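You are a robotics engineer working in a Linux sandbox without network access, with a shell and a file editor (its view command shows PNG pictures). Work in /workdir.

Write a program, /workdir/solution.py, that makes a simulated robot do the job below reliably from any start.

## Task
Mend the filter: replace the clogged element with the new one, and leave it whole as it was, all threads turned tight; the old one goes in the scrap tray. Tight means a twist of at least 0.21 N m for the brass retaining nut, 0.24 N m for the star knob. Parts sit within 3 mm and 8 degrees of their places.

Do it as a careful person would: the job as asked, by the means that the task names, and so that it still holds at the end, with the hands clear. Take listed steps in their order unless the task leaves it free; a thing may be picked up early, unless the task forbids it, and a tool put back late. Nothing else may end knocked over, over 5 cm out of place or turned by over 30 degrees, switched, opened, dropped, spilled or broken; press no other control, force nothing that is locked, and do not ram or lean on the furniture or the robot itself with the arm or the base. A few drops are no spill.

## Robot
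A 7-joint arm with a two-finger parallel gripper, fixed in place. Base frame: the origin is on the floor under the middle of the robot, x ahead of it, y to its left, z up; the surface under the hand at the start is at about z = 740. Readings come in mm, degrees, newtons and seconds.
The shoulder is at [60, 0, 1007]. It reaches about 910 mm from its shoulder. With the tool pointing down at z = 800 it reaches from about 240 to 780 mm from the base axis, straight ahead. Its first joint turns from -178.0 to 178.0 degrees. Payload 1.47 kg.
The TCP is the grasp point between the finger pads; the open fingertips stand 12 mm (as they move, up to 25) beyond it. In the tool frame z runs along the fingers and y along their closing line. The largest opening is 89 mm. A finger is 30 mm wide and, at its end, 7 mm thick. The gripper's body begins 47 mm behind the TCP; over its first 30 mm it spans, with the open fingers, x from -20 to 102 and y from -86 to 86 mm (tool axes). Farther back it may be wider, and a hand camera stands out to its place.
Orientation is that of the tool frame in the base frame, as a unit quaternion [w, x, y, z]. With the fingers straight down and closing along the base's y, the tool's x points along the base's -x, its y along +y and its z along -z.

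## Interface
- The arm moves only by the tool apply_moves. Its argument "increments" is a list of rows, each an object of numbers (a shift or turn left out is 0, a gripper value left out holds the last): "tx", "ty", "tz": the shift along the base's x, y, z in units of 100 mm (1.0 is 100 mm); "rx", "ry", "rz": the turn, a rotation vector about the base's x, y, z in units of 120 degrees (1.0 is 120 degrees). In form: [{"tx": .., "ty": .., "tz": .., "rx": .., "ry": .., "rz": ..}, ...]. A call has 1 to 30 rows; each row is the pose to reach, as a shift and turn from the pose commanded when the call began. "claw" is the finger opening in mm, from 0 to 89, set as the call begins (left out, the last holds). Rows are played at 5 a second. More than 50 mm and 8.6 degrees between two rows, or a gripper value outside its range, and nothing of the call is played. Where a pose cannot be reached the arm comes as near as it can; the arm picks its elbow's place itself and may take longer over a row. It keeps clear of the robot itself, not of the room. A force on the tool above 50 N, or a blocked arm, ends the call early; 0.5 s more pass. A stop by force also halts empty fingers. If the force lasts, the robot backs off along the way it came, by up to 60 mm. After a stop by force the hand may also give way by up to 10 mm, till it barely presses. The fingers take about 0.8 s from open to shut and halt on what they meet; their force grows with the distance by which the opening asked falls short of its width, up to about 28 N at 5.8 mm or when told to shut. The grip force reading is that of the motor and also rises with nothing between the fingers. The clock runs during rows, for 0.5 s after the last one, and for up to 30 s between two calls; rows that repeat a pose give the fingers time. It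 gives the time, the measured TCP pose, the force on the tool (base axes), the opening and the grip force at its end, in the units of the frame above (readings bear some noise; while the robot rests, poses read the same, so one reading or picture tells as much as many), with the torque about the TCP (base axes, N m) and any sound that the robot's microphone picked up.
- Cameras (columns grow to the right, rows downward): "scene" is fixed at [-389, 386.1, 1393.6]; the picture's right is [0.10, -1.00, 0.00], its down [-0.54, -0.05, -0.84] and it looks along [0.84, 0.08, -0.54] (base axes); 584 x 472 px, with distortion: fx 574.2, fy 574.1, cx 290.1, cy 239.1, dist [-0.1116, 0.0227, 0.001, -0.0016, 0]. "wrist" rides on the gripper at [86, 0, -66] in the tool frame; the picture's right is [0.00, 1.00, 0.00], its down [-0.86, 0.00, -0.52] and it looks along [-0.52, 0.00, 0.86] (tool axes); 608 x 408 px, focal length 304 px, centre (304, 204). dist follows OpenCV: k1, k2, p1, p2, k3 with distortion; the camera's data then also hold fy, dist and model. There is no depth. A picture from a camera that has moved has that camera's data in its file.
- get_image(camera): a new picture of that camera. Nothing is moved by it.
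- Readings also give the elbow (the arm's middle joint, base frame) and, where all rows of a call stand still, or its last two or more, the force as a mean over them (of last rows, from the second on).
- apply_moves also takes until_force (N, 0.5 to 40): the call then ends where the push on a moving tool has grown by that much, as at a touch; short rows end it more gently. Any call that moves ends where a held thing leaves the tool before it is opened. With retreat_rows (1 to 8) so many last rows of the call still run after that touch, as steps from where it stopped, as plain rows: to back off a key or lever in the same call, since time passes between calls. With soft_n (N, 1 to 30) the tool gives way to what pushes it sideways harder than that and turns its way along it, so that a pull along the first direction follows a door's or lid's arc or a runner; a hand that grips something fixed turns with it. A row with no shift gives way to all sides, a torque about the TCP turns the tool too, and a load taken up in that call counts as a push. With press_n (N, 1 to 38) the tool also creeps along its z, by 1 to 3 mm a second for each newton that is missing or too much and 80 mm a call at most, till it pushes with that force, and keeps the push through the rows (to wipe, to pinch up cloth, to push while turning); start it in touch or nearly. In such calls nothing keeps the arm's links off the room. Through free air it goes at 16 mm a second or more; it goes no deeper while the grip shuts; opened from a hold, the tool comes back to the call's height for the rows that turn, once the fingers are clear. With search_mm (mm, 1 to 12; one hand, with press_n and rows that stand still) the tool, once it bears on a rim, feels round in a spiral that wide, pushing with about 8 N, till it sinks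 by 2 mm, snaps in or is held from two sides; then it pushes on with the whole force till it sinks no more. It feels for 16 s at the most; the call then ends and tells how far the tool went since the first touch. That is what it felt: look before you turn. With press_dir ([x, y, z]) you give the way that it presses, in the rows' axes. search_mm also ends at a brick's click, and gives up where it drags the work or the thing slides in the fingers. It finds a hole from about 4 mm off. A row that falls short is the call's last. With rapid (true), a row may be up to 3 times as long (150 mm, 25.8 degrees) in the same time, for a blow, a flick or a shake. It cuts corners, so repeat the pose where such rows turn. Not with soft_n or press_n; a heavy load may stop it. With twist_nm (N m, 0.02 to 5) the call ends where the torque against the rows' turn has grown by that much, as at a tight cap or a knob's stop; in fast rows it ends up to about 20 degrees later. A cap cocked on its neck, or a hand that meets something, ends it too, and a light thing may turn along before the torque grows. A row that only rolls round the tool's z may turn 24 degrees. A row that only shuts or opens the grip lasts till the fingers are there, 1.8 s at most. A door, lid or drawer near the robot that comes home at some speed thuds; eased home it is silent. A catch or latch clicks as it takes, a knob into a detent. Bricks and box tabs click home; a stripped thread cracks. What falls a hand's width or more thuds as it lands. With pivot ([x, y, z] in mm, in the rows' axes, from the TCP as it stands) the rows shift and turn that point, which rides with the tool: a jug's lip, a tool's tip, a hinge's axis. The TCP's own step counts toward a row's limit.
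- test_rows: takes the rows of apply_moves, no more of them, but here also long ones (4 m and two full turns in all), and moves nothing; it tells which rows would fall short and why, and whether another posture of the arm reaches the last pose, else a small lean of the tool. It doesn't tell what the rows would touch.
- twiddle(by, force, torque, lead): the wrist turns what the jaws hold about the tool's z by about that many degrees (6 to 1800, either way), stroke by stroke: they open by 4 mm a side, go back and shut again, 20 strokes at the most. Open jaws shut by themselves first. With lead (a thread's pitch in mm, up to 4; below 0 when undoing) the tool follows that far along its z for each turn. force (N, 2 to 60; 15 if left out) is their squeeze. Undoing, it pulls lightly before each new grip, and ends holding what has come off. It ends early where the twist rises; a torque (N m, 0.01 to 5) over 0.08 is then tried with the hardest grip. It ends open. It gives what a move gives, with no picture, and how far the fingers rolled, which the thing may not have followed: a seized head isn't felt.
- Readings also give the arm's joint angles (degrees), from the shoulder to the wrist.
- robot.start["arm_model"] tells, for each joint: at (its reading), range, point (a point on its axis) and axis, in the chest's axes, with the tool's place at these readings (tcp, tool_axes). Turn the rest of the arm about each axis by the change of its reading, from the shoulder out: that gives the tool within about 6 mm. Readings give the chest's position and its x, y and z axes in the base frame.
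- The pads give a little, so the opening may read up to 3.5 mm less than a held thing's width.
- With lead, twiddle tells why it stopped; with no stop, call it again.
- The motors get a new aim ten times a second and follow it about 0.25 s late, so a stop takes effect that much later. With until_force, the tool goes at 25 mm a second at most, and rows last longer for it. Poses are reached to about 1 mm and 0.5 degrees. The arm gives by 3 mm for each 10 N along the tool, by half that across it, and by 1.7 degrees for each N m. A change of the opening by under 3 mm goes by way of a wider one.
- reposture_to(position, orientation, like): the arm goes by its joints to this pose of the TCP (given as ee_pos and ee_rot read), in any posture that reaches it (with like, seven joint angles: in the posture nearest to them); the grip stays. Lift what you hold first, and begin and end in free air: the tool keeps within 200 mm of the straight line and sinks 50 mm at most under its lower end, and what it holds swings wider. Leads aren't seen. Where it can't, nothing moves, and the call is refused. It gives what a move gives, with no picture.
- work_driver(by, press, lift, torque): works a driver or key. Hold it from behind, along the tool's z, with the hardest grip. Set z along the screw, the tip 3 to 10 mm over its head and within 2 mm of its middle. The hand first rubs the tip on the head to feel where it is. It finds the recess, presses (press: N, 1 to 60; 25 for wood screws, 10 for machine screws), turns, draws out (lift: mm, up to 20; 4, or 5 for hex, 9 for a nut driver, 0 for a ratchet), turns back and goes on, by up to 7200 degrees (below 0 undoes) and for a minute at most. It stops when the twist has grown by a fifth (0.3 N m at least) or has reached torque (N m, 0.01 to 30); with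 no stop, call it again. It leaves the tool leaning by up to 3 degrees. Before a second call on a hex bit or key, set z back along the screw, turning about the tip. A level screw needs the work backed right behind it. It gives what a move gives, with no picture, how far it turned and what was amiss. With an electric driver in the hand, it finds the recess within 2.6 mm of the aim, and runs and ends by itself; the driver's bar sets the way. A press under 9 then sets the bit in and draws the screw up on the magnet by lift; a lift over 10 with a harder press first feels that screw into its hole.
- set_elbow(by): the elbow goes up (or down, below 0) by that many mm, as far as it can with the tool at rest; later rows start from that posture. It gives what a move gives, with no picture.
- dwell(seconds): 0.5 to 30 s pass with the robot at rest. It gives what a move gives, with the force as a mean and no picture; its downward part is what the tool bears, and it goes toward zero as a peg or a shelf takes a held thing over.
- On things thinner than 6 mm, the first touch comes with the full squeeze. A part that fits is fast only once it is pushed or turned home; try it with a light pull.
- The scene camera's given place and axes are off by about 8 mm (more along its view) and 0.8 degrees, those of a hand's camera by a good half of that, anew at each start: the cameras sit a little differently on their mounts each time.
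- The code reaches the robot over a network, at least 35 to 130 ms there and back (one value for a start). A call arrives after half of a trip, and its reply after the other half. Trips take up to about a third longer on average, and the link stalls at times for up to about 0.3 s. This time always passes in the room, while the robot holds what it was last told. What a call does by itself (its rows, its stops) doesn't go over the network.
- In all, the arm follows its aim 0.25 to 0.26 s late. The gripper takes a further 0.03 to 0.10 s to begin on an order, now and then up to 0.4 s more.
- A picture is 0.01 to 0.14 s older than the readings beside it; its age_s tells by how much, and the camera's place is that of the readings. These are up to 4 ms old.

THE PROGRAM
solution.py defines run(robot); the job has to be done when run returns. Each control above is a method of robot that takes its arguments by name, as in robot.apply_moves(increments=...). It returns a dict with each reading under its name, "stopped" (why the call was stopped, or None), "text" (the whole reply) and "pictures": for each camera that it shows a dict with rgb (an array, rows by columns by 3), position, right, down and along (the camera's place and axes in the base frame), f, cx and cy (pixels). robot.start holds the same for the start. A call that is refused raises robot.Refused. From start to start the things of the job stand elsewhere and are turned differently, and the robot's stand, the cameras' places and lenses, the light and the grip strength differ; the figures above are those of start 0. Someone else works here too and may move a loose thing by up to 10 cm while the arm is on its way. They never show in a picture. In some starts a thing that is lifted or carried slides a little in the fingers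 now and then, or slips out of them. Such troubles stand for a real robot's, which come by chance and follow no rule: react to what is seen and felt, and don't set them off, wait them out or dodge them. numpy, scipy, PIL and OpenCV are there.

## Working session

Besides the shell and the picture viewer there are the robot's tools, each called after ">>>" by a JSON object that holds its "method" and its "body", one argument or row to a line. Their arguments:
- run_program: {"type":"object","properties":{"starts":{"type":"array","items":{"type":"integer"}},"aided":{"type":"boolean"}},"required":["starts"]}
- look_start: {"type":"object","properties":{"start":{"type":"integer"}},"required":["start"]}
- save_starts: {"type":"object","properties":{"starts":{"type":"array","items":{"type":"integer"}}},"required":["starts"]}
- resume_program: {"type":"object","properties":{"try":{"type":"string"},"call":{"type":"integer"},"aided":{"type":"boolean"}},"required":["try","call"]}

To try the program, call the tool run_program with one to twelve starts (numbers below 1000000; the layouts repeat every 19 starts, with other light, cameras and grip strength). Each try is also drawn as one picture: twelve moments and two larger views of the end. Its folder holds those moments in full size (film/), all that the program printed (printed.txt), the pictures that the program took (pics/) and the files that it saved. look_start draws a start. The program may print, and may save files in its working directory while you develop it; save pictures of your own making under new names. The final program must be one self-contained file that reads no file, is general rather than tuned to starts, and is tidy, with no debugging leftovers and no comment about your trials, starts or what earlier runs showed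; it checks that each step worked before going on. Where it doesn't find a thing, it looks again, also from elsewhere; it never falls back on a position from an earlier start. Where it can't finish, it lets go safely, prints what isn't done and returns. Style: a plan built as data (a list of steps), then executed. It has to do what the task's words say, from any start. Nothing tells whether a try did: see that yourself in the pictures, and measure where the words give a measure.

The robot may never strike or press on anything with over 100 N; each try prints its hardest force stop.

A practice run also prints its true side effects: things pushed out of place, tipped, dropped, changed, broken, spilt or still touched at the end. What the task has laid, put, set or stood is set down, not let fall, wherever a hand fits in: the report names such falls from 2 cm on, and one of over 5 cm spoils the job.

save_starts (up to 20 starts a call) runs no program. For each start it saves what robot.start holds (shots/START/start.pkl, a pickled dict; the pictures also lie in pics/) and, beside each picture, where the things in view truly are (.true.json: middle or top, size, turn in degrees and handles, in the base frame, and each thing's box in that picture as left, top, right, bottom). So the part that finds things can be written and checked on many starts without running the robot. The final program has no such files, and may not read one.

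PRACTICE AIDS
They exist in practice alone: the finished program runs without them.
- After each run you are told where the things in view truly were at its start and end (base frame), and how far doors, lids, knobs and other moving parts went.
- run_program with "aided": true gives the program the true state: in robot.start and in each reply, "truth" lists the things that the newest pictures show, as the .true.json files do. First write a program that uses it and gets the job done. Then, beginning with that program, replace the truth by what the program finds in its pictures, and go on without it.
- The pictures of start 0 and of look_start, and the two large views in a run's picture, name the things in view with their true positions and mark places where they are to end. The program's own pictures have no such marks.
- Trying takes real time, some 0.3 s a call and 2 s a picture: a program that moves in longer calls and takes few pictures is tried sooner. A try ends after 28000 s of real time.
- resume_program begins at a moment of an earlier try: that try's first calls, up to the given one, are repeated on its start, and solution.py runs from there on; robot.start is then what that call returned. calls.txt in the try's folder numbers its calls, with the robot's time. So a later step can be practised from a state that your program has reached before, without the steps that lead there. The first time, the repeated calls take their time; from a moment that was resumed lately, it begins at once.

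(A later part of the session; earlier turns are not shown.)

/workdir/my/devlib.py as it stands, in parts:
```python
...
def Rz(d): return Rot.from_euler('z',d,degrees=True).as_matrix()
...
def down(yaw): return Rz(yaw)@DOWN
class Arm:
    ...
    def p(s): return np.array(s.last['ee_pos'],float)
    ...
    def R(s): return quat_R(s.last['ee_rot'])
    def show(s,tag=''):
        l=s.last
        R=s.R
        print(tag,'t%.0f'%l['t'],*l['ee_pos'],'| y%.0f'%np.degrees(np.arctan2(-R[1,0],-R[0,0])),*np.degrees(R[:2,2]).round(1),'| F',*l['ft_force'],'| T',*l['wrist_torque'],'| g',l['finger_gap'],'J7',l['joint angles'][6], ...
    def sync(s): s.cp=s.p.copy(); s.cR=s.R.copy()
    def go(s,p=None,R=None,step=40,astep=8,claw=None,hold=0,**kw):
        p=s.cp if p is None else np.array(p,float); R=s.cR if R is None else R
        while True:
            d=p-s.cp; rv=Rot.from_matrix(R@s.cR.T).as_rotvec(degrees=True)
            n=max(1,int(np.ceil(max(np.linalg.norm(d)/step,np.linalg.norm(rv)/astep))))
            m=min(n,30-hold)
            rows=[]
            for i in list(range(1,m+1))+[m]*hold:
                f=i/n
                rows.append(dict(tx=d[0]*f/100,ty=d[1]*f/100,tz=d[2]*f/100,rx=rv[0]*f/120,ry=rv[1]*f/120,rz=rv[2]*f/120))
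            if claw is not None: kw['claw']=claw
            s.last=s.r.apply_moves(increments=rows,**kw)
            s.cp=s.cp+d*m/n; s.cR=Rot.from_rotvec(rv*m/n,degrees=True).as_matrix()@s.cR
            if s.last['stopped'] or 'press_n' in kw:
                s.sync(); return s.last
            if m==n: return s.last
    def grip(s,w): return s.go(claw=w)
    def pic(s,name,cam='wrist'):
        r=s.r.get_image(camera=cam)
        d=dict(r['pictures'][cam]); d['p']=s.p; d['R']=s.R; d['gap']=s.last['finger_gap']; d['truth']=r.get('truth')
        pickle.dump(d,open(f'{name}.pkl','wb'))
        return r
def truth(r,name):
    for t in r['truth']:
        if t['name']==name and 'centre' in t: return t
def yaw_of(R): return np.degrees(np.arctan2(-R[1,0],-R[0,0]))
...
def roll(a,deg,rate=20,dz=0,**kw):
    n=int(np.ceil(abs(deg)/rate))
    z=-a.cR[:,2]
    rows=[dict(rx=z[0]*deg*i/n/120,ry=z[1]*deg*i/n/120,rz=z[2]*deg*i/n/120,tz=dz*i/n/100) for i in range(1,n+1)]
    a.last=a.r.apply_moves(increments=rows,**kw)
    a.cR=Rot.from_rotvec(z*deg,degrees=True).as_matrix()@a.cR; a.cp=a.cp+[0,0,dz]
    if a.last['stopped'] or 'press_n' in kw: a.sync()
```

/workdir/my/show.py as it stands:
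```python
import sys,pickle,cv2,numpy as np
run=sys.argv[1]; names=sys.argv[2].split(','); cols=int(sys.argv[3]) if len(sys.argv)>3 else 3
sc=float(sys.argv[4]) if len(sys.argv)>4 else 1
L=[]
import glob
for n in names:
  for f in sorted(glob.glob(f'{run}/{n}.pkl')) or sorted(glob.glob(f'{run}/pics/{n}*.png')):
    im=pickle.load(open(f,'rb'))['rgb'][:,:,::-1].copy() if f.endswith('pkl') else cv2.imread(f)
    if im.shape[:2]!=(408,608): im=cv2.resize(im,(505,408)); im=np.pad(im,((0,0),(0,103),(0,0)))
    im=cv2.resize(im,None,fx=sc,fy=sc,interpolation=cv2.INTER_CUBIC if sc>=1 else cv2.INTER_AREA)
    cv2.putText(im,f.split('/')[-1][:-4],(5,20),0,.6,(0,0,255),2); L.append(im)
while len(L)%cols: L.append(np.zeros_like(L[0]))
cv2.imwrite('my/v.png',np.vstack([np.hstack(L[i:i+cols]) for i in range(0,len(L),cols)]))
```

```bash
cd /workdir; head -20 runs/007_start0/printed.txt; python3 my/show.py runs/007_start0 'a[0235-7],b[0-2]' 3
```

```text
init 0.6 -0.2 -0.3 | 0.1 0.1 -0.2 t 399.0
hold 0.5 -0.2 -0.4 | 0.1 0.1 -0.2 t 400.0
hold 0.5 -0.2 -0.4 | 0.1 0.1 -0.2 t 401.0
hold 0.5 -0.2 -0.4 | 0.1 0.1 -0.2 t 401.9
dx 0.2 0.3 -0.2 -0.4 | 0.1 0.1 -0.2 t 402.9
dx 0.2 0.2 0.1 0.7 | 0.2 0.2 -0.2 t 403.8
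dx 0.2 0.8 1.1 0.0 | 0.1 0.1 -0.2 t 404.8
dx 0.5 0.4 1.0 0.1 | 0.1 0.1 -0.2 t 405.7
dx 0.5 1.0 0.1 0.0 | 0.1 0.1 -0.2 t 406.7
dx 0.5 0.4 0.1 0.0 | 0.1 0.1 -0.2 t 407.6
dx 1 0.5 0.2 -0.1 | 0.1 0.1 -0.2 t 408.6
dx 1 0.6 -0.6 -0.5 | 0.1 0.1 -0.2 t 409.5
dx 1 0.5 0.3 -0.3 | 0.1 0.1 -0.2 t 410.4
dx 3 0.6 -0.3 -0.5 | 0.1 0.1 -0.2 t 411.4
dx 3 0.4 0.0 -0.7 | 0.2 0.2 -0.2 t 412.4
dx 3 -0.1 0.3 -0.1 | 0.1 0.1 -0.2 t 413.3
dx 10 -0.2 -0.1 -0.4 | 0.1 0.1 -0.2 t 414.3
dx -10 -0.6 -0.2 -0.8 | 0.1 0.1 -0.2 t 415.2
dx -14 -0.7 0.8 0.2 | 0.1 0.1 -0.2 t 416.1
dwell -0.7 0.9 0.4 | 0.1 0.1 -0.2 t 418.7
```

View /workdir/my/v.png

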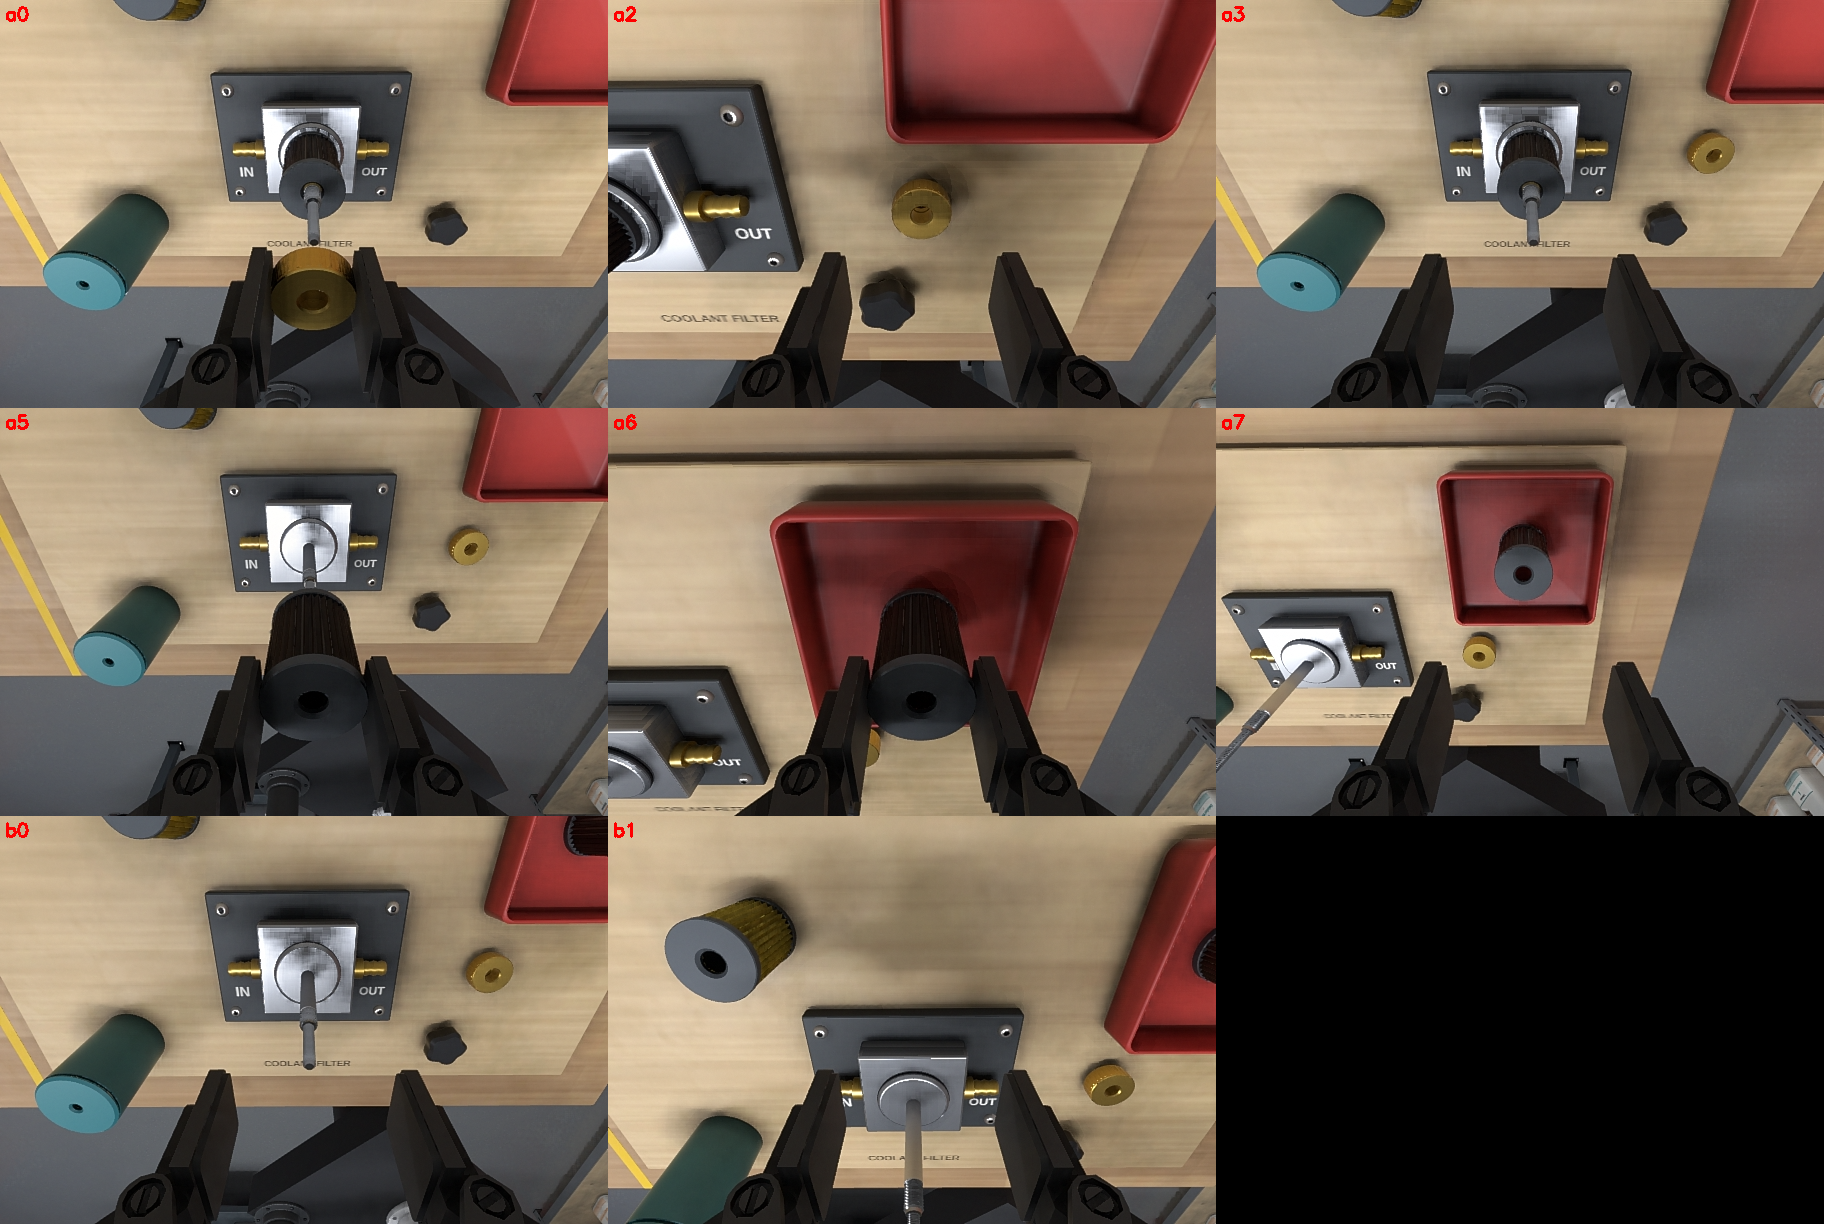

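```bash
cd /workdir; tail -1 runs/007_start0/calls.txt; python3 - <<'E'
s=open('my/devlib.py').read()
s=s.replace("""            s.cp=s.cp+d*m/n; s.cR=Rot.from_rotvec(rv*m/n,degrees=True).as_matrix()@s.cR
            if s.last['stopped'] or 'press_n' in kw:
                s.sync(); return s.last
""","""            c0=s.cp
            s.cp=s.cp+d*m/n; s.cR=Rot.from_rotvec(rv*m/n,degrees=True).as_matrix()@s.cR
            if 'press_n' in kw: s.cp[2]=s.p[2]-0.3*s.last['ft_force'][2]; return s.last
            if s.last['stopped']:
                if d@d>0: s.cp=c0+d*((s.p-c0)@d)/(d@d)
                return s.last
""")
s=s.replace("""    if a.last['stopped'] or 'press_n' in kw: a.sync()
""","""    if a.last['stopped']: a.cR=down(yaw_of(a.R))
    if 'press_n' in kw or a.last['stopped']: a.cp[2]=a.p[2]-0.3*a.last['ft_force'][2]
def fixcmd(a,n=6):
    es=[];rs=[]
    for i in range(n):
        a.go(a.cp+[0,0,1 if i%2 else -1],Rz(1 if i%2 else -1)@a.cR,hold=1); es.append(a.p-a.cp); rs.append(Rot.from_matrix(a.R@a.cR.T).as_rotvec())
    a.cp=a.cp+np.mean(es,0); a.cR=Rot.from_rotvec(np.mean(rs,0)).as_matrix()@a.cR
""")
open('my/devlib.py','w').write(s)
E
cat my/devlib.py > solution.py; cat >> solution.py <<'E'
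def run(robot):
    a=Arm(robot); fixcmd(a)
    k=np.array([240.3,452.6,0.]); u=np.array([.7071,-.7071,0]); v=np.array([.7071,.7071,0]); Z=np.array([0,0,1.])
    Y=-135
    q=np.array([252,593,0.])
    a.go(q+Z*940,down(Y-70),claw=62); a.go(q+Z*860,hold=1); a.pic('a0'); a.go(q+Z*820,hold=2); a.pic('a1')
    a.grip(0); a.go(q+Z*975); a.go(k+Z*975,down(Y),hold=2); a.pic('a2')
    a.go(k+Z*850,step=5,until_force=4); a.show('elem')
    if a.p[2]>862: return
    a.grip(60); a.go(k+Z*940); r=a.pic('a3'); print(truth(r,'element'))
    q=np.array([341,340,0.])
    a.go(q+Z*940); a.go(q+Z*786,hold=2,claw=50); a.grip(0); a.go(q+Z*945); a.go(k+Z*945,hold=2); a.pic('a4')
    roll(a,110)
    a.go(k+Z*880,step=4,until_force=3); a.show('nut'); r=a.pic('a5'); print(truth(r,'brass retaining nut'))
    for i in range(14):
        roll(a,-220,rate=20,press_n=4,twist_nm=.15); a.show('rolled')
        if i<3: print(truth(a.last,'brass retaining nut'))
        if a.last['stopped']: break
        a.grip(44); a.show('open')
        roll(a,220,rate=23)
        a.grip(0)
    print(a.last['text'])
    r=a.pic('a6'); print(truth(r,'brass retaining nut'))
E
```

```text
210 450.6 s apply_moves
```

>>> {"method": "resume_program", "body": {
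  "try": "007_start0",
  "call": 210,
  "aided": true
}}

```text
start 0: the program ran to its end; ended at 525 s after 50 calls; force stops 0; side effects: fl element is still touched; fl retainer is still touched; picture: runs/008_start0/film.png
truly, at the start (base frame, mm): element middle [252.0, 593.0, 786.0], turned -9.0 degrees; filter cover middle [240.0, 453.0, 835.0], turned -45.0 degrees; star knob middle [240.0, 453.0, 891.0], turned -45.0 degrees; scrap tray top [445.0, 382.0, 762.0], turned -45.0 degrees; filter head middle [240.0, 453.0, 829.0], turned -45.0 degrees; filter kit board middle [255.0, 467.0, 749.0], turned -45.0 degrees; scrap tray middle [445.0, 382.0, 773.0], turned -45.0 degrees
truly, at the end (base frame, mm): element middle [240.0, 452.0, 824.0], turned 8.0 degrees; filter cover middle [63.0, 516.0, 803.0], turned -45.0 degrees; brass retaining nut middle [241.0, 453.0, 865.0], turned -33.0 degrees; star knob middle [274.0, 305.0, 769.0], turned -62.0 degrees; clogged element middle [444.0, 384.0, 790.0], turned -45.0 degrees; scrap tray top [445.0, 382.0, 762.0], turned -45.0 degrees; filter head middle [241.0, 453.0, 829.0], turned -45.0 degrees; filter kit board middle [255.0, 467.0, 749.0], turned -45.0 degrees; scrap tray middle [445.0, 382.0, 773.0], turned -45.0 degrees; filter leaflet middle [449.0, 749.0, 873.0], turned -33.0 degrees; knurled collet nut middle [42.0, 792.0, 752.0], turned 135.0 degrees; knurled collet nut middle [89.0, 839.0, 752.0], turned 135.0 degrees
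 | g 30.6 J7 -75.5 stopped in row 17: the force on the tool changed by as much 
{'name': 'brass retaining nut', 'centre': [240.0, 453.0, 869.0], 'size': [32.0, 32.0, 17.0], 'yaw': 50.0, 'tilt': 0, 'foot_top_z': [861.0, 878.0]}
rolled t488 240.7 452.4 887.8 | y115 0.1 0.1 | F -1.3 -1.0 4.2 | T 0.0 0.09 0.05 | g 30.6 J7 137.8 
{'name': 'brass retaining nut', 'centre': [240.0, 453.0, 869.0], 'size': [32.0, 32.0, 17.0], 'yaw': -170.0, 'tilt': 0, 'foot_top_z': [860.0, 877.0]}
open t489 240.7 452.3 887.8 | y114 0.1 0.1 | F 0.6 0.0 -0.6 | T 0.0 -0.01 -0.02 | g 44.6 J7 138.0 
rolled t496 240.3 452.8 884.8 | y115 0.1 0.2 | F -0.8 -1.0 4.0 | T -0.07 0.06 0.06 | g 32.0 J7 137.4 
{'name': 'brass retaining nut', 'centre': [240.0, 453.0, 868.0], 'size': [32.0, 32.0, 17.0], 'yaw': -31.0, 'tilt': 0, 'foot_top_z': [859.0, 876.0]}
open t497 240.2 452.7 884.7 | y114 0.1 0.1 | F -0.3 -0.2 -0.4 | T 0.01 0.0 0.01 | g 43.6 J7 137.6 
rolled t504 240.1 453.1 883.4 | y115 0.1 0.4 | F 0.7 3.3 1.6 | T -0.03 -0.01 -0.02 | g 31.6 J7 137.0 
{'name': 'brass retaining nut', 'centre': [240.0, 453.0, 867.0], 'size': [32.0, 32.0, 17.0], 'yaw': 109.0, 'tilt': 0, 'foot_top_z': [858.0, 875.0]}
open t504 240.3 452.8 881.9 | y115 0.0 0.3 | F 0.5 -1.0 -0.3 | T 0.01 -0.01 0.0 | g 43.8 J7 136.8 
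rolled t511 240.3 452.7 881.3 | y114 0.0 0.3 | F -1.1 -3.1 4.3 | T -0.07 0.02 0.06 | g 31.0 J7 137.1 
open t512 240.3 452.8 881.4 | y114 0.0 0.3 | F 0.6 0.6 0.1 | T -0.02 -0.01 -0.01 | g 44.1 J7 137.2 
rolled t519 240.0 453.2 879.5 | y115 0.2 0.4 | F -2.3 -3.3 3.4 | T -0.07 0.05 0.01 | g 31.4 J7 136.6 
open t520 240.0 453.2 879.5 | y115 0.2 0.4 | F 0.3 0.5 -0.2 | T 0.03 0.03 0.0 | g 43.6 J7 136.7 
rolled t525 240.4 452.7 876.8 | y-86 -0.1 -0.1 | F -1.1 0.0 0.3 | T 0.01 0.02 -0.09 | g 31.8 J7 -19.1 stopped in row 4: the torque grew by the amount asked; the c
t: 525.2
ee_pos: [240.4, 452.7, 876.8]
ee_rot: [0.0, 0.683, 0.731, -0.001]
ft_force: [-1.1, 0.0, 0.3]
wrist_torque: [0.01, 0.02, -0.09]
finger_gap: 31.8
grip_force: 27.8
joint angles: [33.7, 11.9, 35.9, 120.6, -9.0, 50.2, -19.1]
elbow: [127.8, 80.8, 1286.9]
joints allow a turn about the tool's z of: [200.0, -190.0]
chest position: [0.2, -0.1, 1007.1]
chest axes: [[1.0, 0.0, 0.0], [0.0, 1.0, 0.0], [0.0, 0.0, 1.0]]
stopped in row 4: the torque grew by the amount asked; the commanded pose is now the measured one
{'name': 'brass retaining nut', 'centre': [241.0, 453.0, 865.0], 'size': [32.0, 32.0, 17.0], 'yaw': -33.0, 'tilt': 0, 'foot_top_z': [856.0, 873.0]}
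```

```bash
cd /workdir; head -12 runs/008_start0/printed.txt | cut -c1-200
```

```text
elem t468 240.5 452.1 858.6 | y-135 -0.2 -0.2 | F 0.4 0.5 0.4 | T 0.0 -0.04 -0.01 | g 38.9 J7 33.5 stopped in row 25: the force on the tool changed by as much 
{'name': 'element', 'centre': [240.0, 452.0, 824.0], 'size': [40.0, 40.0, 56.0], 'yaw': 60.0, 'tilt': 0, 'foot_top_z': [796.0, 852.0]}
nut t485 240.0 452.9 888.8 | y-25 0.1 -0.1 | F 1.3 1.3 0.0 | T -0.05 0.07 0.0 | g 30.6 J7 -75.5 stopped in row 17: the force on the tool changed by as much 
{'name': 'brass retaining nut', 'centre': [240.0, 453.0, 869.0], 'size': [32.0, 32.0, 17.0], 'yaw': 50.0, 'tilt': 0, 'foot_top_z': [861.0, 878.0]}
rolled t488 240.7 452.4 887.8 | y115 0.1 0.1 | F -1.3 -1.0 4.2 | T 0.0 0.09 0.05 | g 30.6 J7 137.8 
{'name': 'brass retaining nut', 'centre': [240.0, 453.0, 869.0], 'size': [32.0, 32.0, 17.0], 'yaw': -170.0, 'tilt': 0, 'foot_top_z': [860.0, 877.0]}
open t489 240.7 452.3 887.8 | y114 0.1 0.1 | F 0.6 0.0 -0.6 | T 0.0 -0.01 -0.02 | g 44.6 J7 138.0 
rolled t496 240.3 452.8 884.8 | y115 0.1 0.2 | F -0.8 -1.0 4.0 | T -0.07 0.06 0.06 | g 32.0 J7 137.4 
{'name': 'brass retaining nut', 'centre': [240.0, 453.0, 868.0], 'size': [32.0, 32.0, 17.0], 'yaw': -31.0, 'tilt': 0, 'foot_top_z': [859.0, 876.0]}
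open t497 240.2 452.7 884.7 | y114 0.1 0.1 | F -0.3 -0.2 -0.4 | T 0.01 0.0 0.01 | g 43.6 J7 137.6 
rolled t504 240.1 453.1 883.4 | y115 0.1 0.4 | F 0.7 3.3 1.6 | T -0.03 -0.01 -0.02 | g 31.6 J7 137.0 
{'name': 'brass retaining nut', 'centre': [240.0, 453.0, 867.0], 'size': [32.0, 32.0, 17.0], 'yaw': 109.0, 'tilt': 0, 'foot_top_z': [858.0, 875.0]}
```

```bash
cd /workdir; tail -1 runs/008_start0/calls.txt; sed -i "s/if a.last\['stopped'\]: a.cR=down(yaw_of(a.R))/if a.last['stopped']: a.sync()/" my/devlib.py; cat my/devlib.py > solution.py; cat >> solution.py <<'E'
def run(robot):
    a=Arm(robot); a.grip(44); a.go(a.cp+[0,0,8]); fixcmd(a)
    k=np.array([240.3,452.6,0.]); u=np.array([.7071,-.7071,0]); v=np.array([.7071,.7071,0]); Z=np.array([0,0,1.])
    Y=-135
    a.go(k+Z*884,down(Y+110))
    for i in range(9):
        a.grip(0)
        roll(a,-240,rate=20,dz=-1,twist_nm=.15); a.show('rolled')
        if a.last['stopped']: break
        a.grip(44)
        roll(a,240,rate=23)
    print(truth(a.last,'brass retaining nut'))
    a.last=robot.dwell(seconds=.5); a.show('dwell'); print(a.last['text'])
    a.grip(44); a.go(k+Z*880,down(Y+60)); a.grip(0); a.show('regrip')
    for i in range(16):
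        roll(a,-5,rate=2.5); a.show('tight'); print(truth(a.last,'brass retaining nut')['yaw'], a.last.get('sound'))
    a.grip(44); a.go(k+Z*940,down(Y))
E
```

```text
260 525.2 s get_image
```

>>> {"method": "resume_program", "body": {
  "try": "008_start0",
  "call": 260,
  "aided": true
}}

```text
start 0: the program ran to its end; ended at 589 s after 49 calls; force stops 0; side effects: none; picture: runs/009_start0/film.png
truly, at the start (base frame, mm): element middle [252.0, 593.0, 786.0], turned -9.0 degrees; filter cover middle [240.0, 453.0, 835.0], turned -45.0 degrees; star knob middle [240.0, 453.0, 891.0], turned -45.0 degrees; scrap tray top [445.0, 382.0, 762.0], turned -45.0 degrees; filter head middle [240.0, 453.0, 829.0], turned -45.0 degrees; filter kit board middle [255.0, 467.0, 749.0], turned -45.0 degrees; scrap tray middle [445.0, 382.0, 773.0], turned -45.0 degrees
truly, at the end (base frame, mm): element middle [240.0, 452.0, 824.0], turned 18.0 degrees; filter cover middle [63.0, 516.0, 803.0], turned -45.0 degrees; brass retaining nut middle [240.0, 453.0, 860.0], turned 28.0 degrees; star knob middle [274.0, 305.0, 769.0], turned -62.0 degrees; clogged element middle [444.0, 384.0, 790.0], turned -45.0 degrees; scrap tray top [445.0, 382.0, 762.0], turned -45.0 degrees; filter head middle [240.0, 453.0, 829.0], turned -45.0 degrees; filter kit board middle [255.0, 467.0, 749.0], turned -45.0 degrees; scrap tray middle [445.0, 382.0, 773.0], turned -45.0 degrees; filter leaflet middle [449.0, 749.0, 873.0], turned -33.0 degrees; knurled collet nut middle [42.0, 792.0, 752.0], turned 135.0 degrees
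g nut', 'centre': [240.0, 453.0, 860.0], 'size': [32.0, 32.0, 17.0], 'yaw': 40.0, 'tilt': 0, 'foot_top_z': [852.0, 869.0]}
dwell t566 240.1 452.5 879.1 | y-95 0.0 0.2 | F 0.4 -1.7 -0.7 | T 0.04 -0.02 -0.05 | g 30.9 J7 -11.2 
t: 566.2
ee_pos: [240.1, 452.5, 879.1]
ee_rot: [-0.001, 0.735, 0.678, 0.001]
ft_force: [0.4, -1.7, -0.7]
mean force: [-0.07, -0.24, 0.09]
wrist_torque: [0.04, -0.02, -0.05]
finger_gap: 30.9
grip_force: 27.8
joint angles: [35.2, 11.1, 34.2, 120.9, -8.1, 50.0, -11.2]
elbow: [127.4, 80.3, 1286.4]
chest position: [0.2, -0.1, 1007.1]
chest axes: [[1.0, 0.0, 0.0], [0.0, 1.0, 0.0], [0.0, 0.0, 1.0]]
regrip t570 240.4 452.4 879.5 | y-75 0.1 0.1 | F 0.2 -0.3 -0.1 | T -0.01 0.0 0.0 | g 31.7 J7 -30.8 
tight t571 240.3 452.5 879.5 | y-79 0.1 0.1 | F 0.8 0.2 -0.1 | T -0.03 -0.01 0.39 | g 31.7 J7 -26.4 
36.0 None
tight t572 240.3 452.4 879.3 | y-84 0.1 -0.1 | F 0.9 -2.4 1.0 | T -0.04 -0.05 0.29 | g 32.1 J7 -21.2 
36.0 None
tight t573 240.3 452.7 879.1 | y-90 0.1 -0.1 | F 0.3 1.1 -1.5 | T 0.02 0.02 0.08 | g 31.4 J7 -15.9 
35.0 None
tight t574 240.3 452.8 879.3 | y-94 0.1 -0.1 | F -0.4 -3.5 -1.2 | T -0.08 -0.02 0.09 | g 31.4 J7 -11.1 
35.0 None
tight t575 240.3 453.1 879.3 | y-99 0.2 -0.0 | F 0.6 -0.1 -2.5 | T -0.02 -0.04 0.22 | g 30.8 J7 -6.6 
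35.0 None
tight t576 240.3 453.2 879.3 | y-104 0.1 -0.2 | F 0.1 0.8 -3.1 | T 0.0 0.04 0.43 | g 30.8 J7 -1.8 
32.0 None
tight t578 240.3 453.0 879.3 | y-109 0.2 -0.3 | F 0.2 -1.0 -0.7 | T 0.07 0.07 0.2 | g 31.1 J7 3.5 
29.0 None
tight t579 240.1 452.6 879.3 | y-114 0.1 -0.2 | F 0.8 0.1 -2.9 | T -0.05 -0.04 0.38 | g 31.5 J7 7.9 
29.0 None
tight t580 240.2 452.6 879.3 | y-119 0.0 -0.3 | F -2.0 0.1 -2.5 | T -0.03 0.04 0.27 | g 32.0 J7 13.0 
29.0 None
tight t581 240.5 453.0 879.5 | y-124 -0.3 -0.0 | F -2.0 2.4 -4.0 | T 0.04 0.03 0.24 | g 32.0 J7 17.3 
29.0 None
tight t582 240.4 452.8 879.7 | y-129 -0.2 -0.1 | F -3.6 1.2 -2.4 | T 0.06 0.14 0.17 | g 31.5 J7 22.6 
29.0 None
tight t582 241.0 453.4 879.7 | y-134 -0.1 -0.0 | F -0.9 -0.1 -1.3 | T -0.06 -0.02 0.1 | g 31.3 J7 27.8 
29.0 None
tight t583 240.4 453.0 880.0 | y-139 0.1 -0.2 | F -0.3 -0.3 0.0 | T -0.03 0.0 0.52 | g 31.3 J7 32.2 
28.0 None
tight t584 240.2 452.8 880.2 | y-144 -0.0 -0.4 | F -0.7 -0.9 0.1 | T 0.0 0.0 0.37 | g 31.4 J7 37.3 
28.0 None
tight t585 240.0 452.6 880.5 | y-149 0.0 0.0 | F 0.1 2.1 -1.1 | T -0.01 -0.03 0.35 | g 31.9 J7 42.1 
28.0 None
tight t586 240.2 452.6 880.7 | y-154 -0.1 0.1 | F -1.2 0.5 -0.2 | T 0.06 0.08 0.2 | g 31.9 J7 47.0 
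28.0 None
```

```bash
cd /workdir; head -26 runs/009_start0/printed.txt | cut -c1-160
```

```text
rolled t536 240.5 452.3 882.4 | y95 0.3 -0.2 | F 0.7 -2.3 -0.6 | T 0.03 -0.01 0.03 | g 31.2 J7 156.6 
rolled t543 240.5 453.2 882.3 | y94 -0.2 -0.0 | F 2.2 0.7 0.2 | T -0.01 -0.02 0.08 | g 31.1 J7 156.7 
rolled t551 240.3 452.2 881.0 | y95 0.3 -0.2 | F 3.3 -1.5 0.2 | T 0.01 -0.02 -0.01 | g 30.9 J7 156.8 
rolled t559 240.4 452.3 879.5 | y94 0.1 -0.1 | F 2.8 1.6 -0.7 | T -0.04 -0.02 0.04 | g 31.1 J7 157.1 
rolled t565 240.1 452.5 879.1 | y-95 0.0 0.2 | F 0.7 -0.2 0.4 | T -0.02 -0.02 -0.23 | g 30.9 J7 -11.0 stopped in row 5: the torque grew by the amount asked; the
{'name': 'brass retaining nut', 'centre': [240.0, 453.0, 860.0], 'size': [32.0, 32.0, 17.0], 'yaw': 40.0, 'tilt': 0, 'foot_top_z': [852.0, 869.0]}
dwell t566 240.1 452.5 879.1 | y-95 0.0 0.2 | F 0.4 -1.7 -0.7 | T 0.04 -0.02 -0.05 | g 30.9 J7 -11.2 
t: 566.2
ee_pos: [240.1, 452.5, 879.1]
ee_rot: [-0.001, 0.735, 0.678, 0.001]
ft_force: [0.4, -1.7, -0.7]
mean force: [-0.07, -0.24, 0.09]
wrist_torque: [0.04, -0.02, -0.05]
finger_gap: 30.9
grip_force: 27.8
joint angles: [35.2, 11.1, 34.2, 120.9, -8.1, 50.0, -11.2]
elbow: [127.4, 80.3, 1286.4]
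chest position: [0.2, -0.1, 1007.1]
chest axes: [[1.0, 0.0, 0.0], [0.0, 1.0, 0.0], [0.0, 0.0, 1.0]]
regrip t570 240.4 452.4 879.5 | y-75 0.1 0.1 | F 0.2 -0.3 -0.1 | T -0.01 0.0 0.0 | g 31.7 J7 -30.8 
tight t571 240.3 452.5 879.5 | y-79 0.1 0.1 | F 0.8 0.2 -0.1 | T -0.03 -0.01 0.39 | g 31.7 J7 -26.4 
36.0 None
tight t572 240.3 452.4 879.3 | y-84 0.1 -0.1 | F 0.9 -2.4 1.0 | T -0.04 -0.05 0.29 | g 32.1 J7 -21.2 
36.0 None
tight t573 240.3 452.7 879.1 | y-90 0.1 -0.1 | F 0.3 1.1 -1.5 | T 0.02 0.02 0.08 | g 31.4 J7 -15.9 
35.0 None
```

```bash
cd /workdir; tail -1 runs/009_start0/calls.txt; cat my/devlib.py > solution.py; cat >> solution.py <<'E'
def run(robot):
    a=Arm(robot); fixcmd(a)
    k=np.array([240.3,452.6,0.]); u=np.array([.7071,-.7071,0]); v=np.array([.7071,.7071,0]); Z=np.array([0,0,1.])
    Y=-135
    def steps(d,n,name):
        o=[]
        for i in range(n):
            roll(a,d,rate=2.5); o.append((a.last['wrist_torque'][2],truth(a.last,name)['yaw']))
        print(' '.join('%.2f/%d'%x for x in o))
    a.go(k+Z*880,claw=44); a.grip(0); steps(1.5,14,'brass retaining nut'); steps(-1.5,22,'brass retaining nut')
    a.grip(44); a.go(k+Z*940,down(Y))
    q=np.array([63,516,0.])
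    a.go(q+Z*940,claw=80); a.go(q+Z*880,hold=1); a.pic('a0'); a.go(q+Z*845,hold=2); a.pic('a1'); a.grip(0)
    a.go(q+Z*1005); a.go(k+Z*1005,hold=2); a.pic('a2')
    a.go(k+Z*870,step=5,until_force=5); a.show('cover')
    if a.p[2]>880: return
    a.grip(80); a.go(k+Z*950); r=a.pic('a3'); print(truth(r,'filter cover'))
    q=np.array([274,305,0.])
    a.go(q+Z*950); a.go(q+Z*786,down(Y+0),hold=2,claw=55); a.pic('a4'); a.grip(0); a.go(q+Z*945); a.go(k+Z*945,hold=2); a.pic('a5')
    roll(a,90)
    a.go(k+Z*900,step=4,until_force=3); a.show('knob'); r=a.pic('a6'); print(truth(r,'star knob'))
    for i in range(14):
        if i==0: roll(a,-216,rate=20,press_n=3,twist_nm=.15)
        else: roll(a,-216,rate=20,dz=-.6,twist_nm=.2)
        a.show('rolled')
        if i<3: print(truth(a.last,'star knob')['foot_top_z'])
        if a.last['stopped']: break
        a.grip(48)
        roll(a,216,rate=23)
        a.grip(0)
    steps(-1.5,14,'star knob')
    r=a.pic('a7'); print(truth(r,'star knob'))
E
```

```text
309 589.1 s apply_moves
```

>>> {"method": "resume_program", "body": {
  "try": "009_start0",
  "call": 309,
  "aided": true
}}

```text
start 0: the program ran to its end; ended at 748 s after 125 calls; force stops 0; side effects: fl knob is still touched; picture: runs/010_start0/film.png
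truly, at the start (base frame, mm): element middle [252.0, 593.0, 786.0], turned -9.0 degrees; filter cover middle [240.0, 453.0, 835.0], turned -45.0 degrees; star knob middle [240.0, 453.0, 891.0], turned -45.0 degrees; scrap tray top [445.0, 382.0, 762.0], turned -45.0 degrees; filter head middle [240.0, 453.0, 829.0], turned -45.0 degrees; filter kit board middle [255.0, 467.0, 749.0], turned -45.0 degrees; scrap tray middle [445.0, 382.0, 773.0], turned -45.0 degrees
truly, at the end (base frame, mm): filter cover middle [240.0, 452.0, 835.0], turned -45.0 degrees; star knob middle [240.0, 452.0, 891.0], turned 151.0 degrees; clogged element middle [444.0, 384.0, 790.0], turned -45.0 degrees; scrap tray top [445.0, 382.0, 762.0], turned -45.0 degrees; filter head middle [240.0, 452.0, 829.0], turned -45.0 degrees; filter kit board middle [254.0, 467.0, 749.0], turned -45.0 degrees; scrap tray middle [445.0, 382.0, 773.0], turned -45.0 degrees; filter leaflet middle [449.0, 749.0, 873.0], turned -33.0 degrees; knurled collet nut middle [42.0, 792.0, 752.0], turned 135.0 degrees; knurled collet nut middle [89.0, 839.0, 752.0], turned 135.0 degrees
-0.39/29 -0.46/29 -0.17/30 -0.39/30 -0.35/30 -0.30/30 -0.33/31 -0.24/31 -0.26/31 -0.17/31 -0.13/32 -0.24/32 -0.20/32 -0.16/32
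0.28/32 0.31/32 0.26/32 0.26/32 0.23/32 0.22/32 0.22/31 0.19/31 0.18/31 0.12/31 0.19/31 0.07/31 0.14/31 0.28/31 0.37/31 0.46/31 0.54/30 0.44/30 0.46/30 0.33/30 0.35/29 0.27/29
cover t643 240.3 452.1 877.9 | y-135 0.2 0.3 | F -0.3 -0.3 -0.4 | T 0.03 0.0 0.0 | g 58.2 J7 28.3 stopped in row 27: the force on the tool changed by as much 
{'name': 'filter cover', 'centre': [241.0, 452.0, 835.0], 'size': [58.0, 58.0, 90.0], 'yaw': -45.0, 'tilt': 0, 'foot_top_z': [790.0, 880.0]}
knob t657 239.8 452.5 925.1 | y-45 -0.3 0.2 | F -0.2 0.1 -1.4 | T 0.0 0.01 0.02 | g 34.7 J7 -63.1 stopped in row 7: the force on the tool changed by as much a
{'name': 'star knob', 'centre': [239.0, 453.0, 910.0], 'size': [36.0, 34.0, 23.0], 'yaw': 27.0, 'tilt': 2, 'foot_top_z': [898.0, 922.0]}
rolled t660 240.1 453.4 912.4 | y99 0.3 0.0 | F -1.0 5.9 1.4 | T 0.02 -0.02 0.04 | g 34.0 J7 152.4 
[886.0, 909.0]
rolled t667 240.0 453.9 911.3 | y99 0.0 -0.0 | F -0.4 5.2 0.1 | T -0.06 0.04 0.01 | g 34.3 J7 151.9 
[885.0, 908.0]
rolled t675 240.2 452.3 910.9 | y99 -0.1 -0.2 | F 0.4 -2.2 1.6 | T 0.08 0.0 0.02 | g 33.8 J7 152.0 
[885.0, 908.0]
rolled t682 240.2 452.6 910.1 | y99 -0.1 -0.2 | F 2.5 0.8 2.3 | T -0.06 0.09 0.06 | g 33.9 J7 152.0 
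rolled t690 240.2 451.7 909.5 | y99 0.1 -0.4 | F 0.1 -4.5 3.2 | T 0.03 0.04 0.05 | g 34.2 J7 152.6 
rolled t698 240.1 452.8 909.2 | y99 0.2 -0.1 | F 2.1 4.7 0.5 | T 0.0 0.0 0.02 | g 34.4 J7 152.4 
rolled t706 239.9 453.0 907.5 | y99 0.1 -0.1 | F -1.3 1.8 0.1 | T 0.02 0.01 0.02 | g 34.1 J7 152.3 
rolled t713 240.1 453.0 908.3 | y99 -0.1 -0.2 | F 0.8 2.5 2.2 | T -0.05 0.07 0.03 | g 34.3 J7 152.3 
rolled t722 240.1 452.9 907.0 | y99 0.1 -0.4 | F 0.5 1.0 -1.4 | T 0.05 -0.01 -0.04 | g 34.3 J7 152.2 
rolled t730 239.8 452.6 906.1 | y99 0.0 -0.2 | F 4.5 5.5 0.1 | T -0.01 0.08 0.02 | g 34.2 J7 152.4 
rolled t738 240.0 452.9 906.2 | y99 0.0 -0.3 | F 0.0 0.9 0.0 | T -0.02 0.01 -0.22 | g 34.4 J7 151.8 stopped in row 11: the torque grew by the amount asked; the 
0.17/169 0.16/168 0.31/166 0.22/165 0.21/163 0.33/162 0.30/160 0.37/159 0.26/158 0.36/156 0.41/155 0.39/154 0.47/152 0.49/151
{'name': 'star knob', 'centre': [240.0, 452.0, 891.0], 'size': [36.0, 34.0, 23.0], 'yaw': 151.0, 'tilt': 0, 'foot_top_z': [880.0, 903.0]}
```

```bash
cd /workdir; head -8 runs/010_start0/printed.txt | cut -c1-260
```

```text
-0.39/29 -0.46/29 -0.17/30 -0.39/30 -0.35/30 -0.30/30 -0.33/31 -0.24/31 -0.26/31 -0.17/31 -0.13/32 -0.24/32 -0.20/32 -0.16/32
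0.28/32 0.31/32 0.26/32 0.26/32 0.23/32 0.22/32 0.22/31 0.19/31 0.18/31 0.12/31 0.19/31 0.07/31 0.14/31 0.28/31 0.37/31 0.46/31 0.54/30 0.44/30 0.46/30 0.33/30 0.35/29 0.27/29
cover t643 240.3 452.1 877.9 | y-135 0.2 0.3 | F -0.3 -0.3 -0.4 | T 0.03 0.0 0.0 | g 58.2 J7 28.3 stopped in row 27: the force on the tool changed by as much 
{'name': 'filter cover', 'centre': [241.0, 452.0, 835.0], 'size': [58.0, 58.0, 90.0], 'yaw': -45.0, 'tilt': 0, 'foot_top_z': [790.0, 880.0]}
knob t657 239.8 452.5 925.1 | y-45 -0.3 0.2 | F -0.2 0.1 -1.4 | T 0.0 0.01 0.02 | g 34.7 J7 -63.1 stopped in row 7: the force on the tool changed by as much a
{'name': 'star knob', 'centre': [239.0, 453.0, 910.0], 'size': [36.0, 34.0, 23.0], 'yaw': 27.0, 'tilt': 2, 'foot_top_z': [898.0, 922.0]}
rolled t660 240.1 453.4 912.4 | y99 0.3 0.0 | F -1.0 5.9 1.4 | T 0.02 -0.02 0.04 | g 34.0 J7 152.4 
[886.0, 909.0]
```

```bash
cd /workdir; cat > my/an1.py <<'E'
import glob,pickle,numpy as np,cv2
from scipy.spatial.transform import Rotation as Rot
from scipy.optimize import least_squares
fs=[f for r in ('003','005','007','008','010') for f in sorted(glob.glob(f'runs/{r}_start0/*.pkl'))]
V=[(f,pickle.load(open(f,'rb'))) for f in fs]; V=[(f,d) for f,d in V if d['rgb'].shape[0]==408]
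T=[];Rv=[]
for f,d in V:
    C=np.c_[d['right'],d['down'],d['along']]
    T.append(d['R'].T@(d['position']-d['p'])); Rv.append(Rot.from_matrix(d['R'].T@C))
T=np.array(T); print(len(V),T.mean(0),T.std(0)); Rs=Rot.concatenate(Rv); m=Rs.mean(); print(m.as_matrix().round(4), (m.inv()*Rs).as_rotvec(degrees=True).std(0))
def proj(d,P,c):
    C=np.c_[d['right'],d['down'],d['along']]
    q=(P-d['position'])@C
    q=(q-c[:3])@Rot.from_rotvec(c[3:6],degrees=True).as_matrix()
    f=d['f']*(1+(c[6] if len(c)>6 else 0))
    return q[...,:2]/q[...,2:]*f+[d['cx'],d['cy']]
u=np.array([.7071,-.7071,0]); v=np.array([.7071,.7071,0])
S=np.array([np.array([240.3,452.6,768])+a*63*u+b*43*v for a in(-1,1) for b in(-1,1)])
L=[]
for f,d in V[:6]:
    for p in proj(d,S,np.zeros(6)):
        x,y=p.round().astype(int)
        im=cv2.getRectSubPix(d['rgb'],(40,40),(float(x),float(y)))
        L.append(cv2.resize(im,None,fx=4,fy=4,interpolation=cv2.INTER_CUBIC)[:,:,::-1])
top=np.vstack([np.hstack(L[i:i+8]) for i in range(0,24,8)])
a=pickle.load(open('runs/007_start0/b1.pkl','rb'))['rgb'][160:408,170:490,::-1]
cv2.imwrite('my/v.png',np.vstack([top,cv2.resize(a,None,fx=4,fy=4,interpolation=cv2.INTER_CUBIC)]))
E
python3 my/an1.py
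```

```text
47 [ 8.69471591e+01 -8.02691532e-02 -6.56518197e+01] [0.36593943 0.34681171 0.18935775]
[[ 1.800e-03 -8.563e-01 -5.164e-01]
 [ 1.000e+00  1.600e-03  8.000e-04]
 [ 2.000e-04 -5.164e-01  8.563e-01]] [0.04902307 0.04695675 0.04754756]
```

View /workdir/my/v.png

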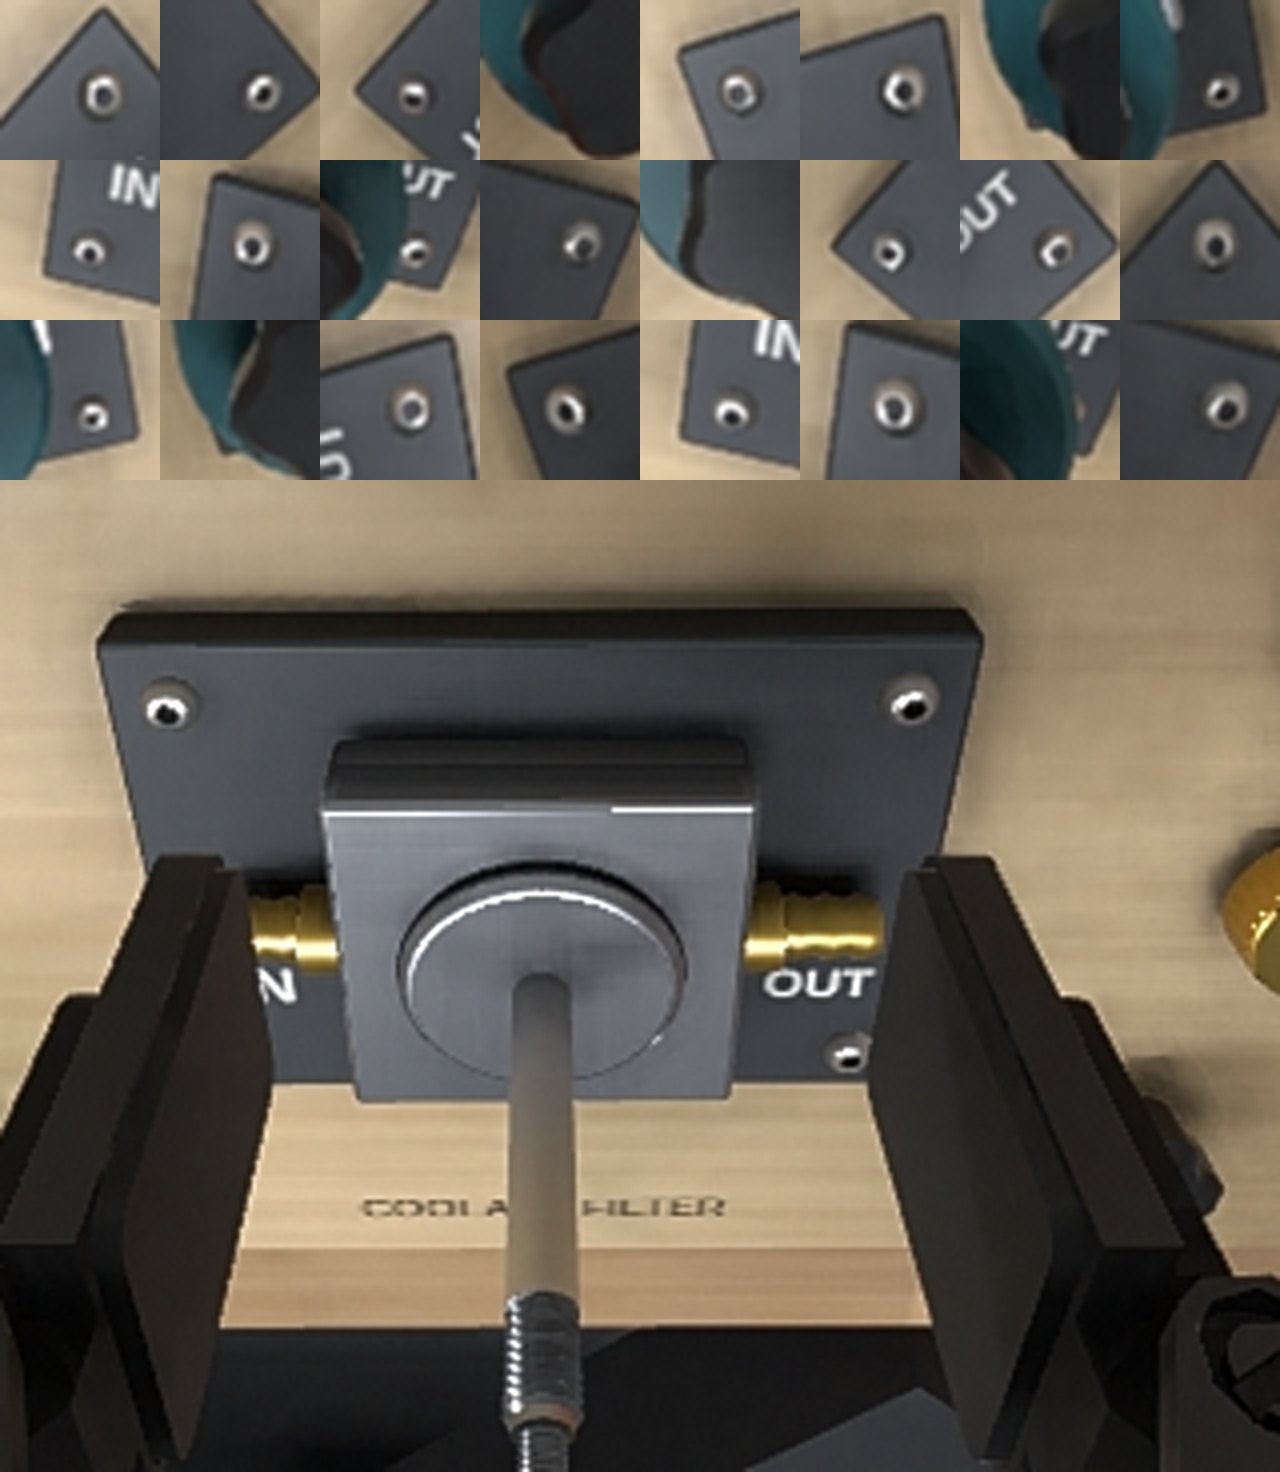

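```bash
cd /workdir; cat > my/an2.py <<'E'
exec(open('my/an1.py').read().split("L=[]")[0])
for i in list(range(0,8))+list(range(10,47,5)):
    f,d=V[i]; print(f[5:], T[i].round(2), round(np.degrees(np.arctan2(-d['R'][1,0],-d['R'][0,0]))))
for s in range(6):
    d=pickle.load(open(f'shots/{s}/start.pkl','rb')); w=d['pictures']['wrist']; q=d['ee_rot']; R=Rot.from_quat([*q[1:],q[0]]).as_matrix()
    print(s,(R.T@(w['position']-d['ee_pos'])).round(1),(R.T@w['along']).round(4),(R.T@w['right']).round(4))
obs=[]
for i,(f,d) in enumerate(V):
    g=cv2.GaussianBlur(d['rgb'].astype(np.float32).mean(2),(0,0),.8)
    G=cv2.GaussianBlur(g,(0,0),2.5)
    for j,p in enumerate(proj(d,S,np.zeros(6))):
        x,y=p.round().astype(int)
        if not(20<x<588 and 20<y<240): continue
        w=G[y-12:y+13,x-8:x+20]
        if np.median(w)>110: continue
        ww=g[y-12:y+13,x-8:x+20]
        if ww.max()<200 or (ww>150).sum()>70: continue
        # dark socket inside bright ring
        cl=cv2.morphologyEx(ww,cv2.MORPH_CLOSE,cv2.getStructuringElement(cv2.MORPH_ELLIPSE,(7,7)))-ww
        yy,xx=np.unravel_index(cl.argmax(),cl.shape)
        if cl.max()<40 or not(2<=yy<23 and 2<=xx<26): continue
        k=np.clip(cl[yy-2:yy+3,xx-2:xx+3]-cl.max()*.4,0,None); gy,gx=np.mgrid[-2:3,-2:3]
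        obs.append((i,j,x-8+xx+(k*gx).sum()/k.sum(),y-12+yy+(k*gy).sum()/k.sum()))
print(len(obs))
def res(x):
    P=x[7:].reshape(4,3)
    return np.concatenate([proj(V[i][1],P[j],x[:7])-[a,b] for i,j,a,b in obs]+[[(P[:,2].mean()-770.5)*1]])
r=least_squares(res,np.r_[np.zeros(7),S.ravel()],loss='cauchy',f_scale=.5)
print(r.x[:7].round(3)); P=r.x[7:].reshape(4,3); print(P.round(2),P.mean(0),(P-P.mean(0))@np.c_[u,v]); print(np.median(np.abs(r.fun)))
E
python3 my/an2.py
```

```text
47 [ 8.69471591e+01 -8.02691532e-02 -6.56518197e+01] [0.36593943 0.34681171 0.18935775]
[[ 1.800e-03 -8.563e-01 -5.164e-01]
 [ 1.000e+00  1.600e-03  8.000e-04]
 [ 2.000e-04 -5.164e-01  8.563e-01]] [0.04902307 0.04695675 0.04754756]
003_start0/a0.pkl [ 85.9   0.5 -65.7] 0
003_start0/a1.pkl [ 86.56   0.72 -65.74] -60
003_start0/a2.pkl [ 87.19  -0.24 -65.75] -120
003_start0/a3.pkl [ 86.87  -0.75 -65.67] 180
003_start0/a4.pkl [ 86.04  -0.87 -65.6 ] 120
003_start0/a5.pkl [ 86.98   0.09 -65.79] -120
003_start0/b0.pkl [ 86.76   0.11 -65.69] -120
003_start0/b1.pkl [ 8.689e+01 -3.000e-02 -6.545e+01] -120
003_start0/c2.pkl [ 87.32   0.1  -65.86] -120
005_start0/a4.pkl [ 86.91  -0.19 -65.5 ] -135
005_start0/b1.pkl [ 86.95  -0.25 -65.34] -135
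007_start0/a3.pkl [ 87.24  -0.21 -65.63] -135
007_start0/b0.pkl [ 87.42   0.11 -65.37] -135
008_start0/a3.pkl [ 87.13  -0.42 -65.76] -135
010_start0/a1.pkl [ 87.06   0.09 -65.71] -135
010_start0/a6.pkl [ 86.61   0.76 -65.46] -45
0 [ 86.    0.6 -65.4] [-0.5175  0.0014  0.8557] [ 1.4e-03  1.0e+00 -7.0e-04]
1 [ 86.1   0.5 -65.8] [-5.186e-01 -2.000e-04  8.551e-01] [-3.e-04  1.e+00  1.e-04]
2 [ 86.6  -0.6 -65.9] [-5.169e-01 -3.000e-04  8.561e-01] [6.e-04 1.e+00 7.e-04]
3 [ 87.5   0.  -65.5] [-0.517   0.0024  0.856 ] [ 5.0e-04  1.0e+00 -2.4e-03]
4 [ 86.   -0.1 -65.9] [-0.5168  0.0009  0.856 ] [ 1.2e-03  1.0e+00 -4.0e-04]
5 [ 86.8   0.9 -65.3] [-0.5179 -0.0022  0.8555] [-0.0023  1.      0.0011]
90
[-3.379 -2.966  2.365  0.134 -0.114  0.095  0.004]
[[165.46 467.66 769.89]
 [226.89 528.1  771.13]
 [254.76 378.36 770.63]
 [315.95 439.47 770.49]] [240.76326112 453.3964544  770.53704582] [[-63.33855547 -43.16095277]
 [-62.62945636  43.0113382 ]
 [ 62.95539848 -43.16190116]
 [ 63.01261336  43.31151573]]
0.23541926088353904
```

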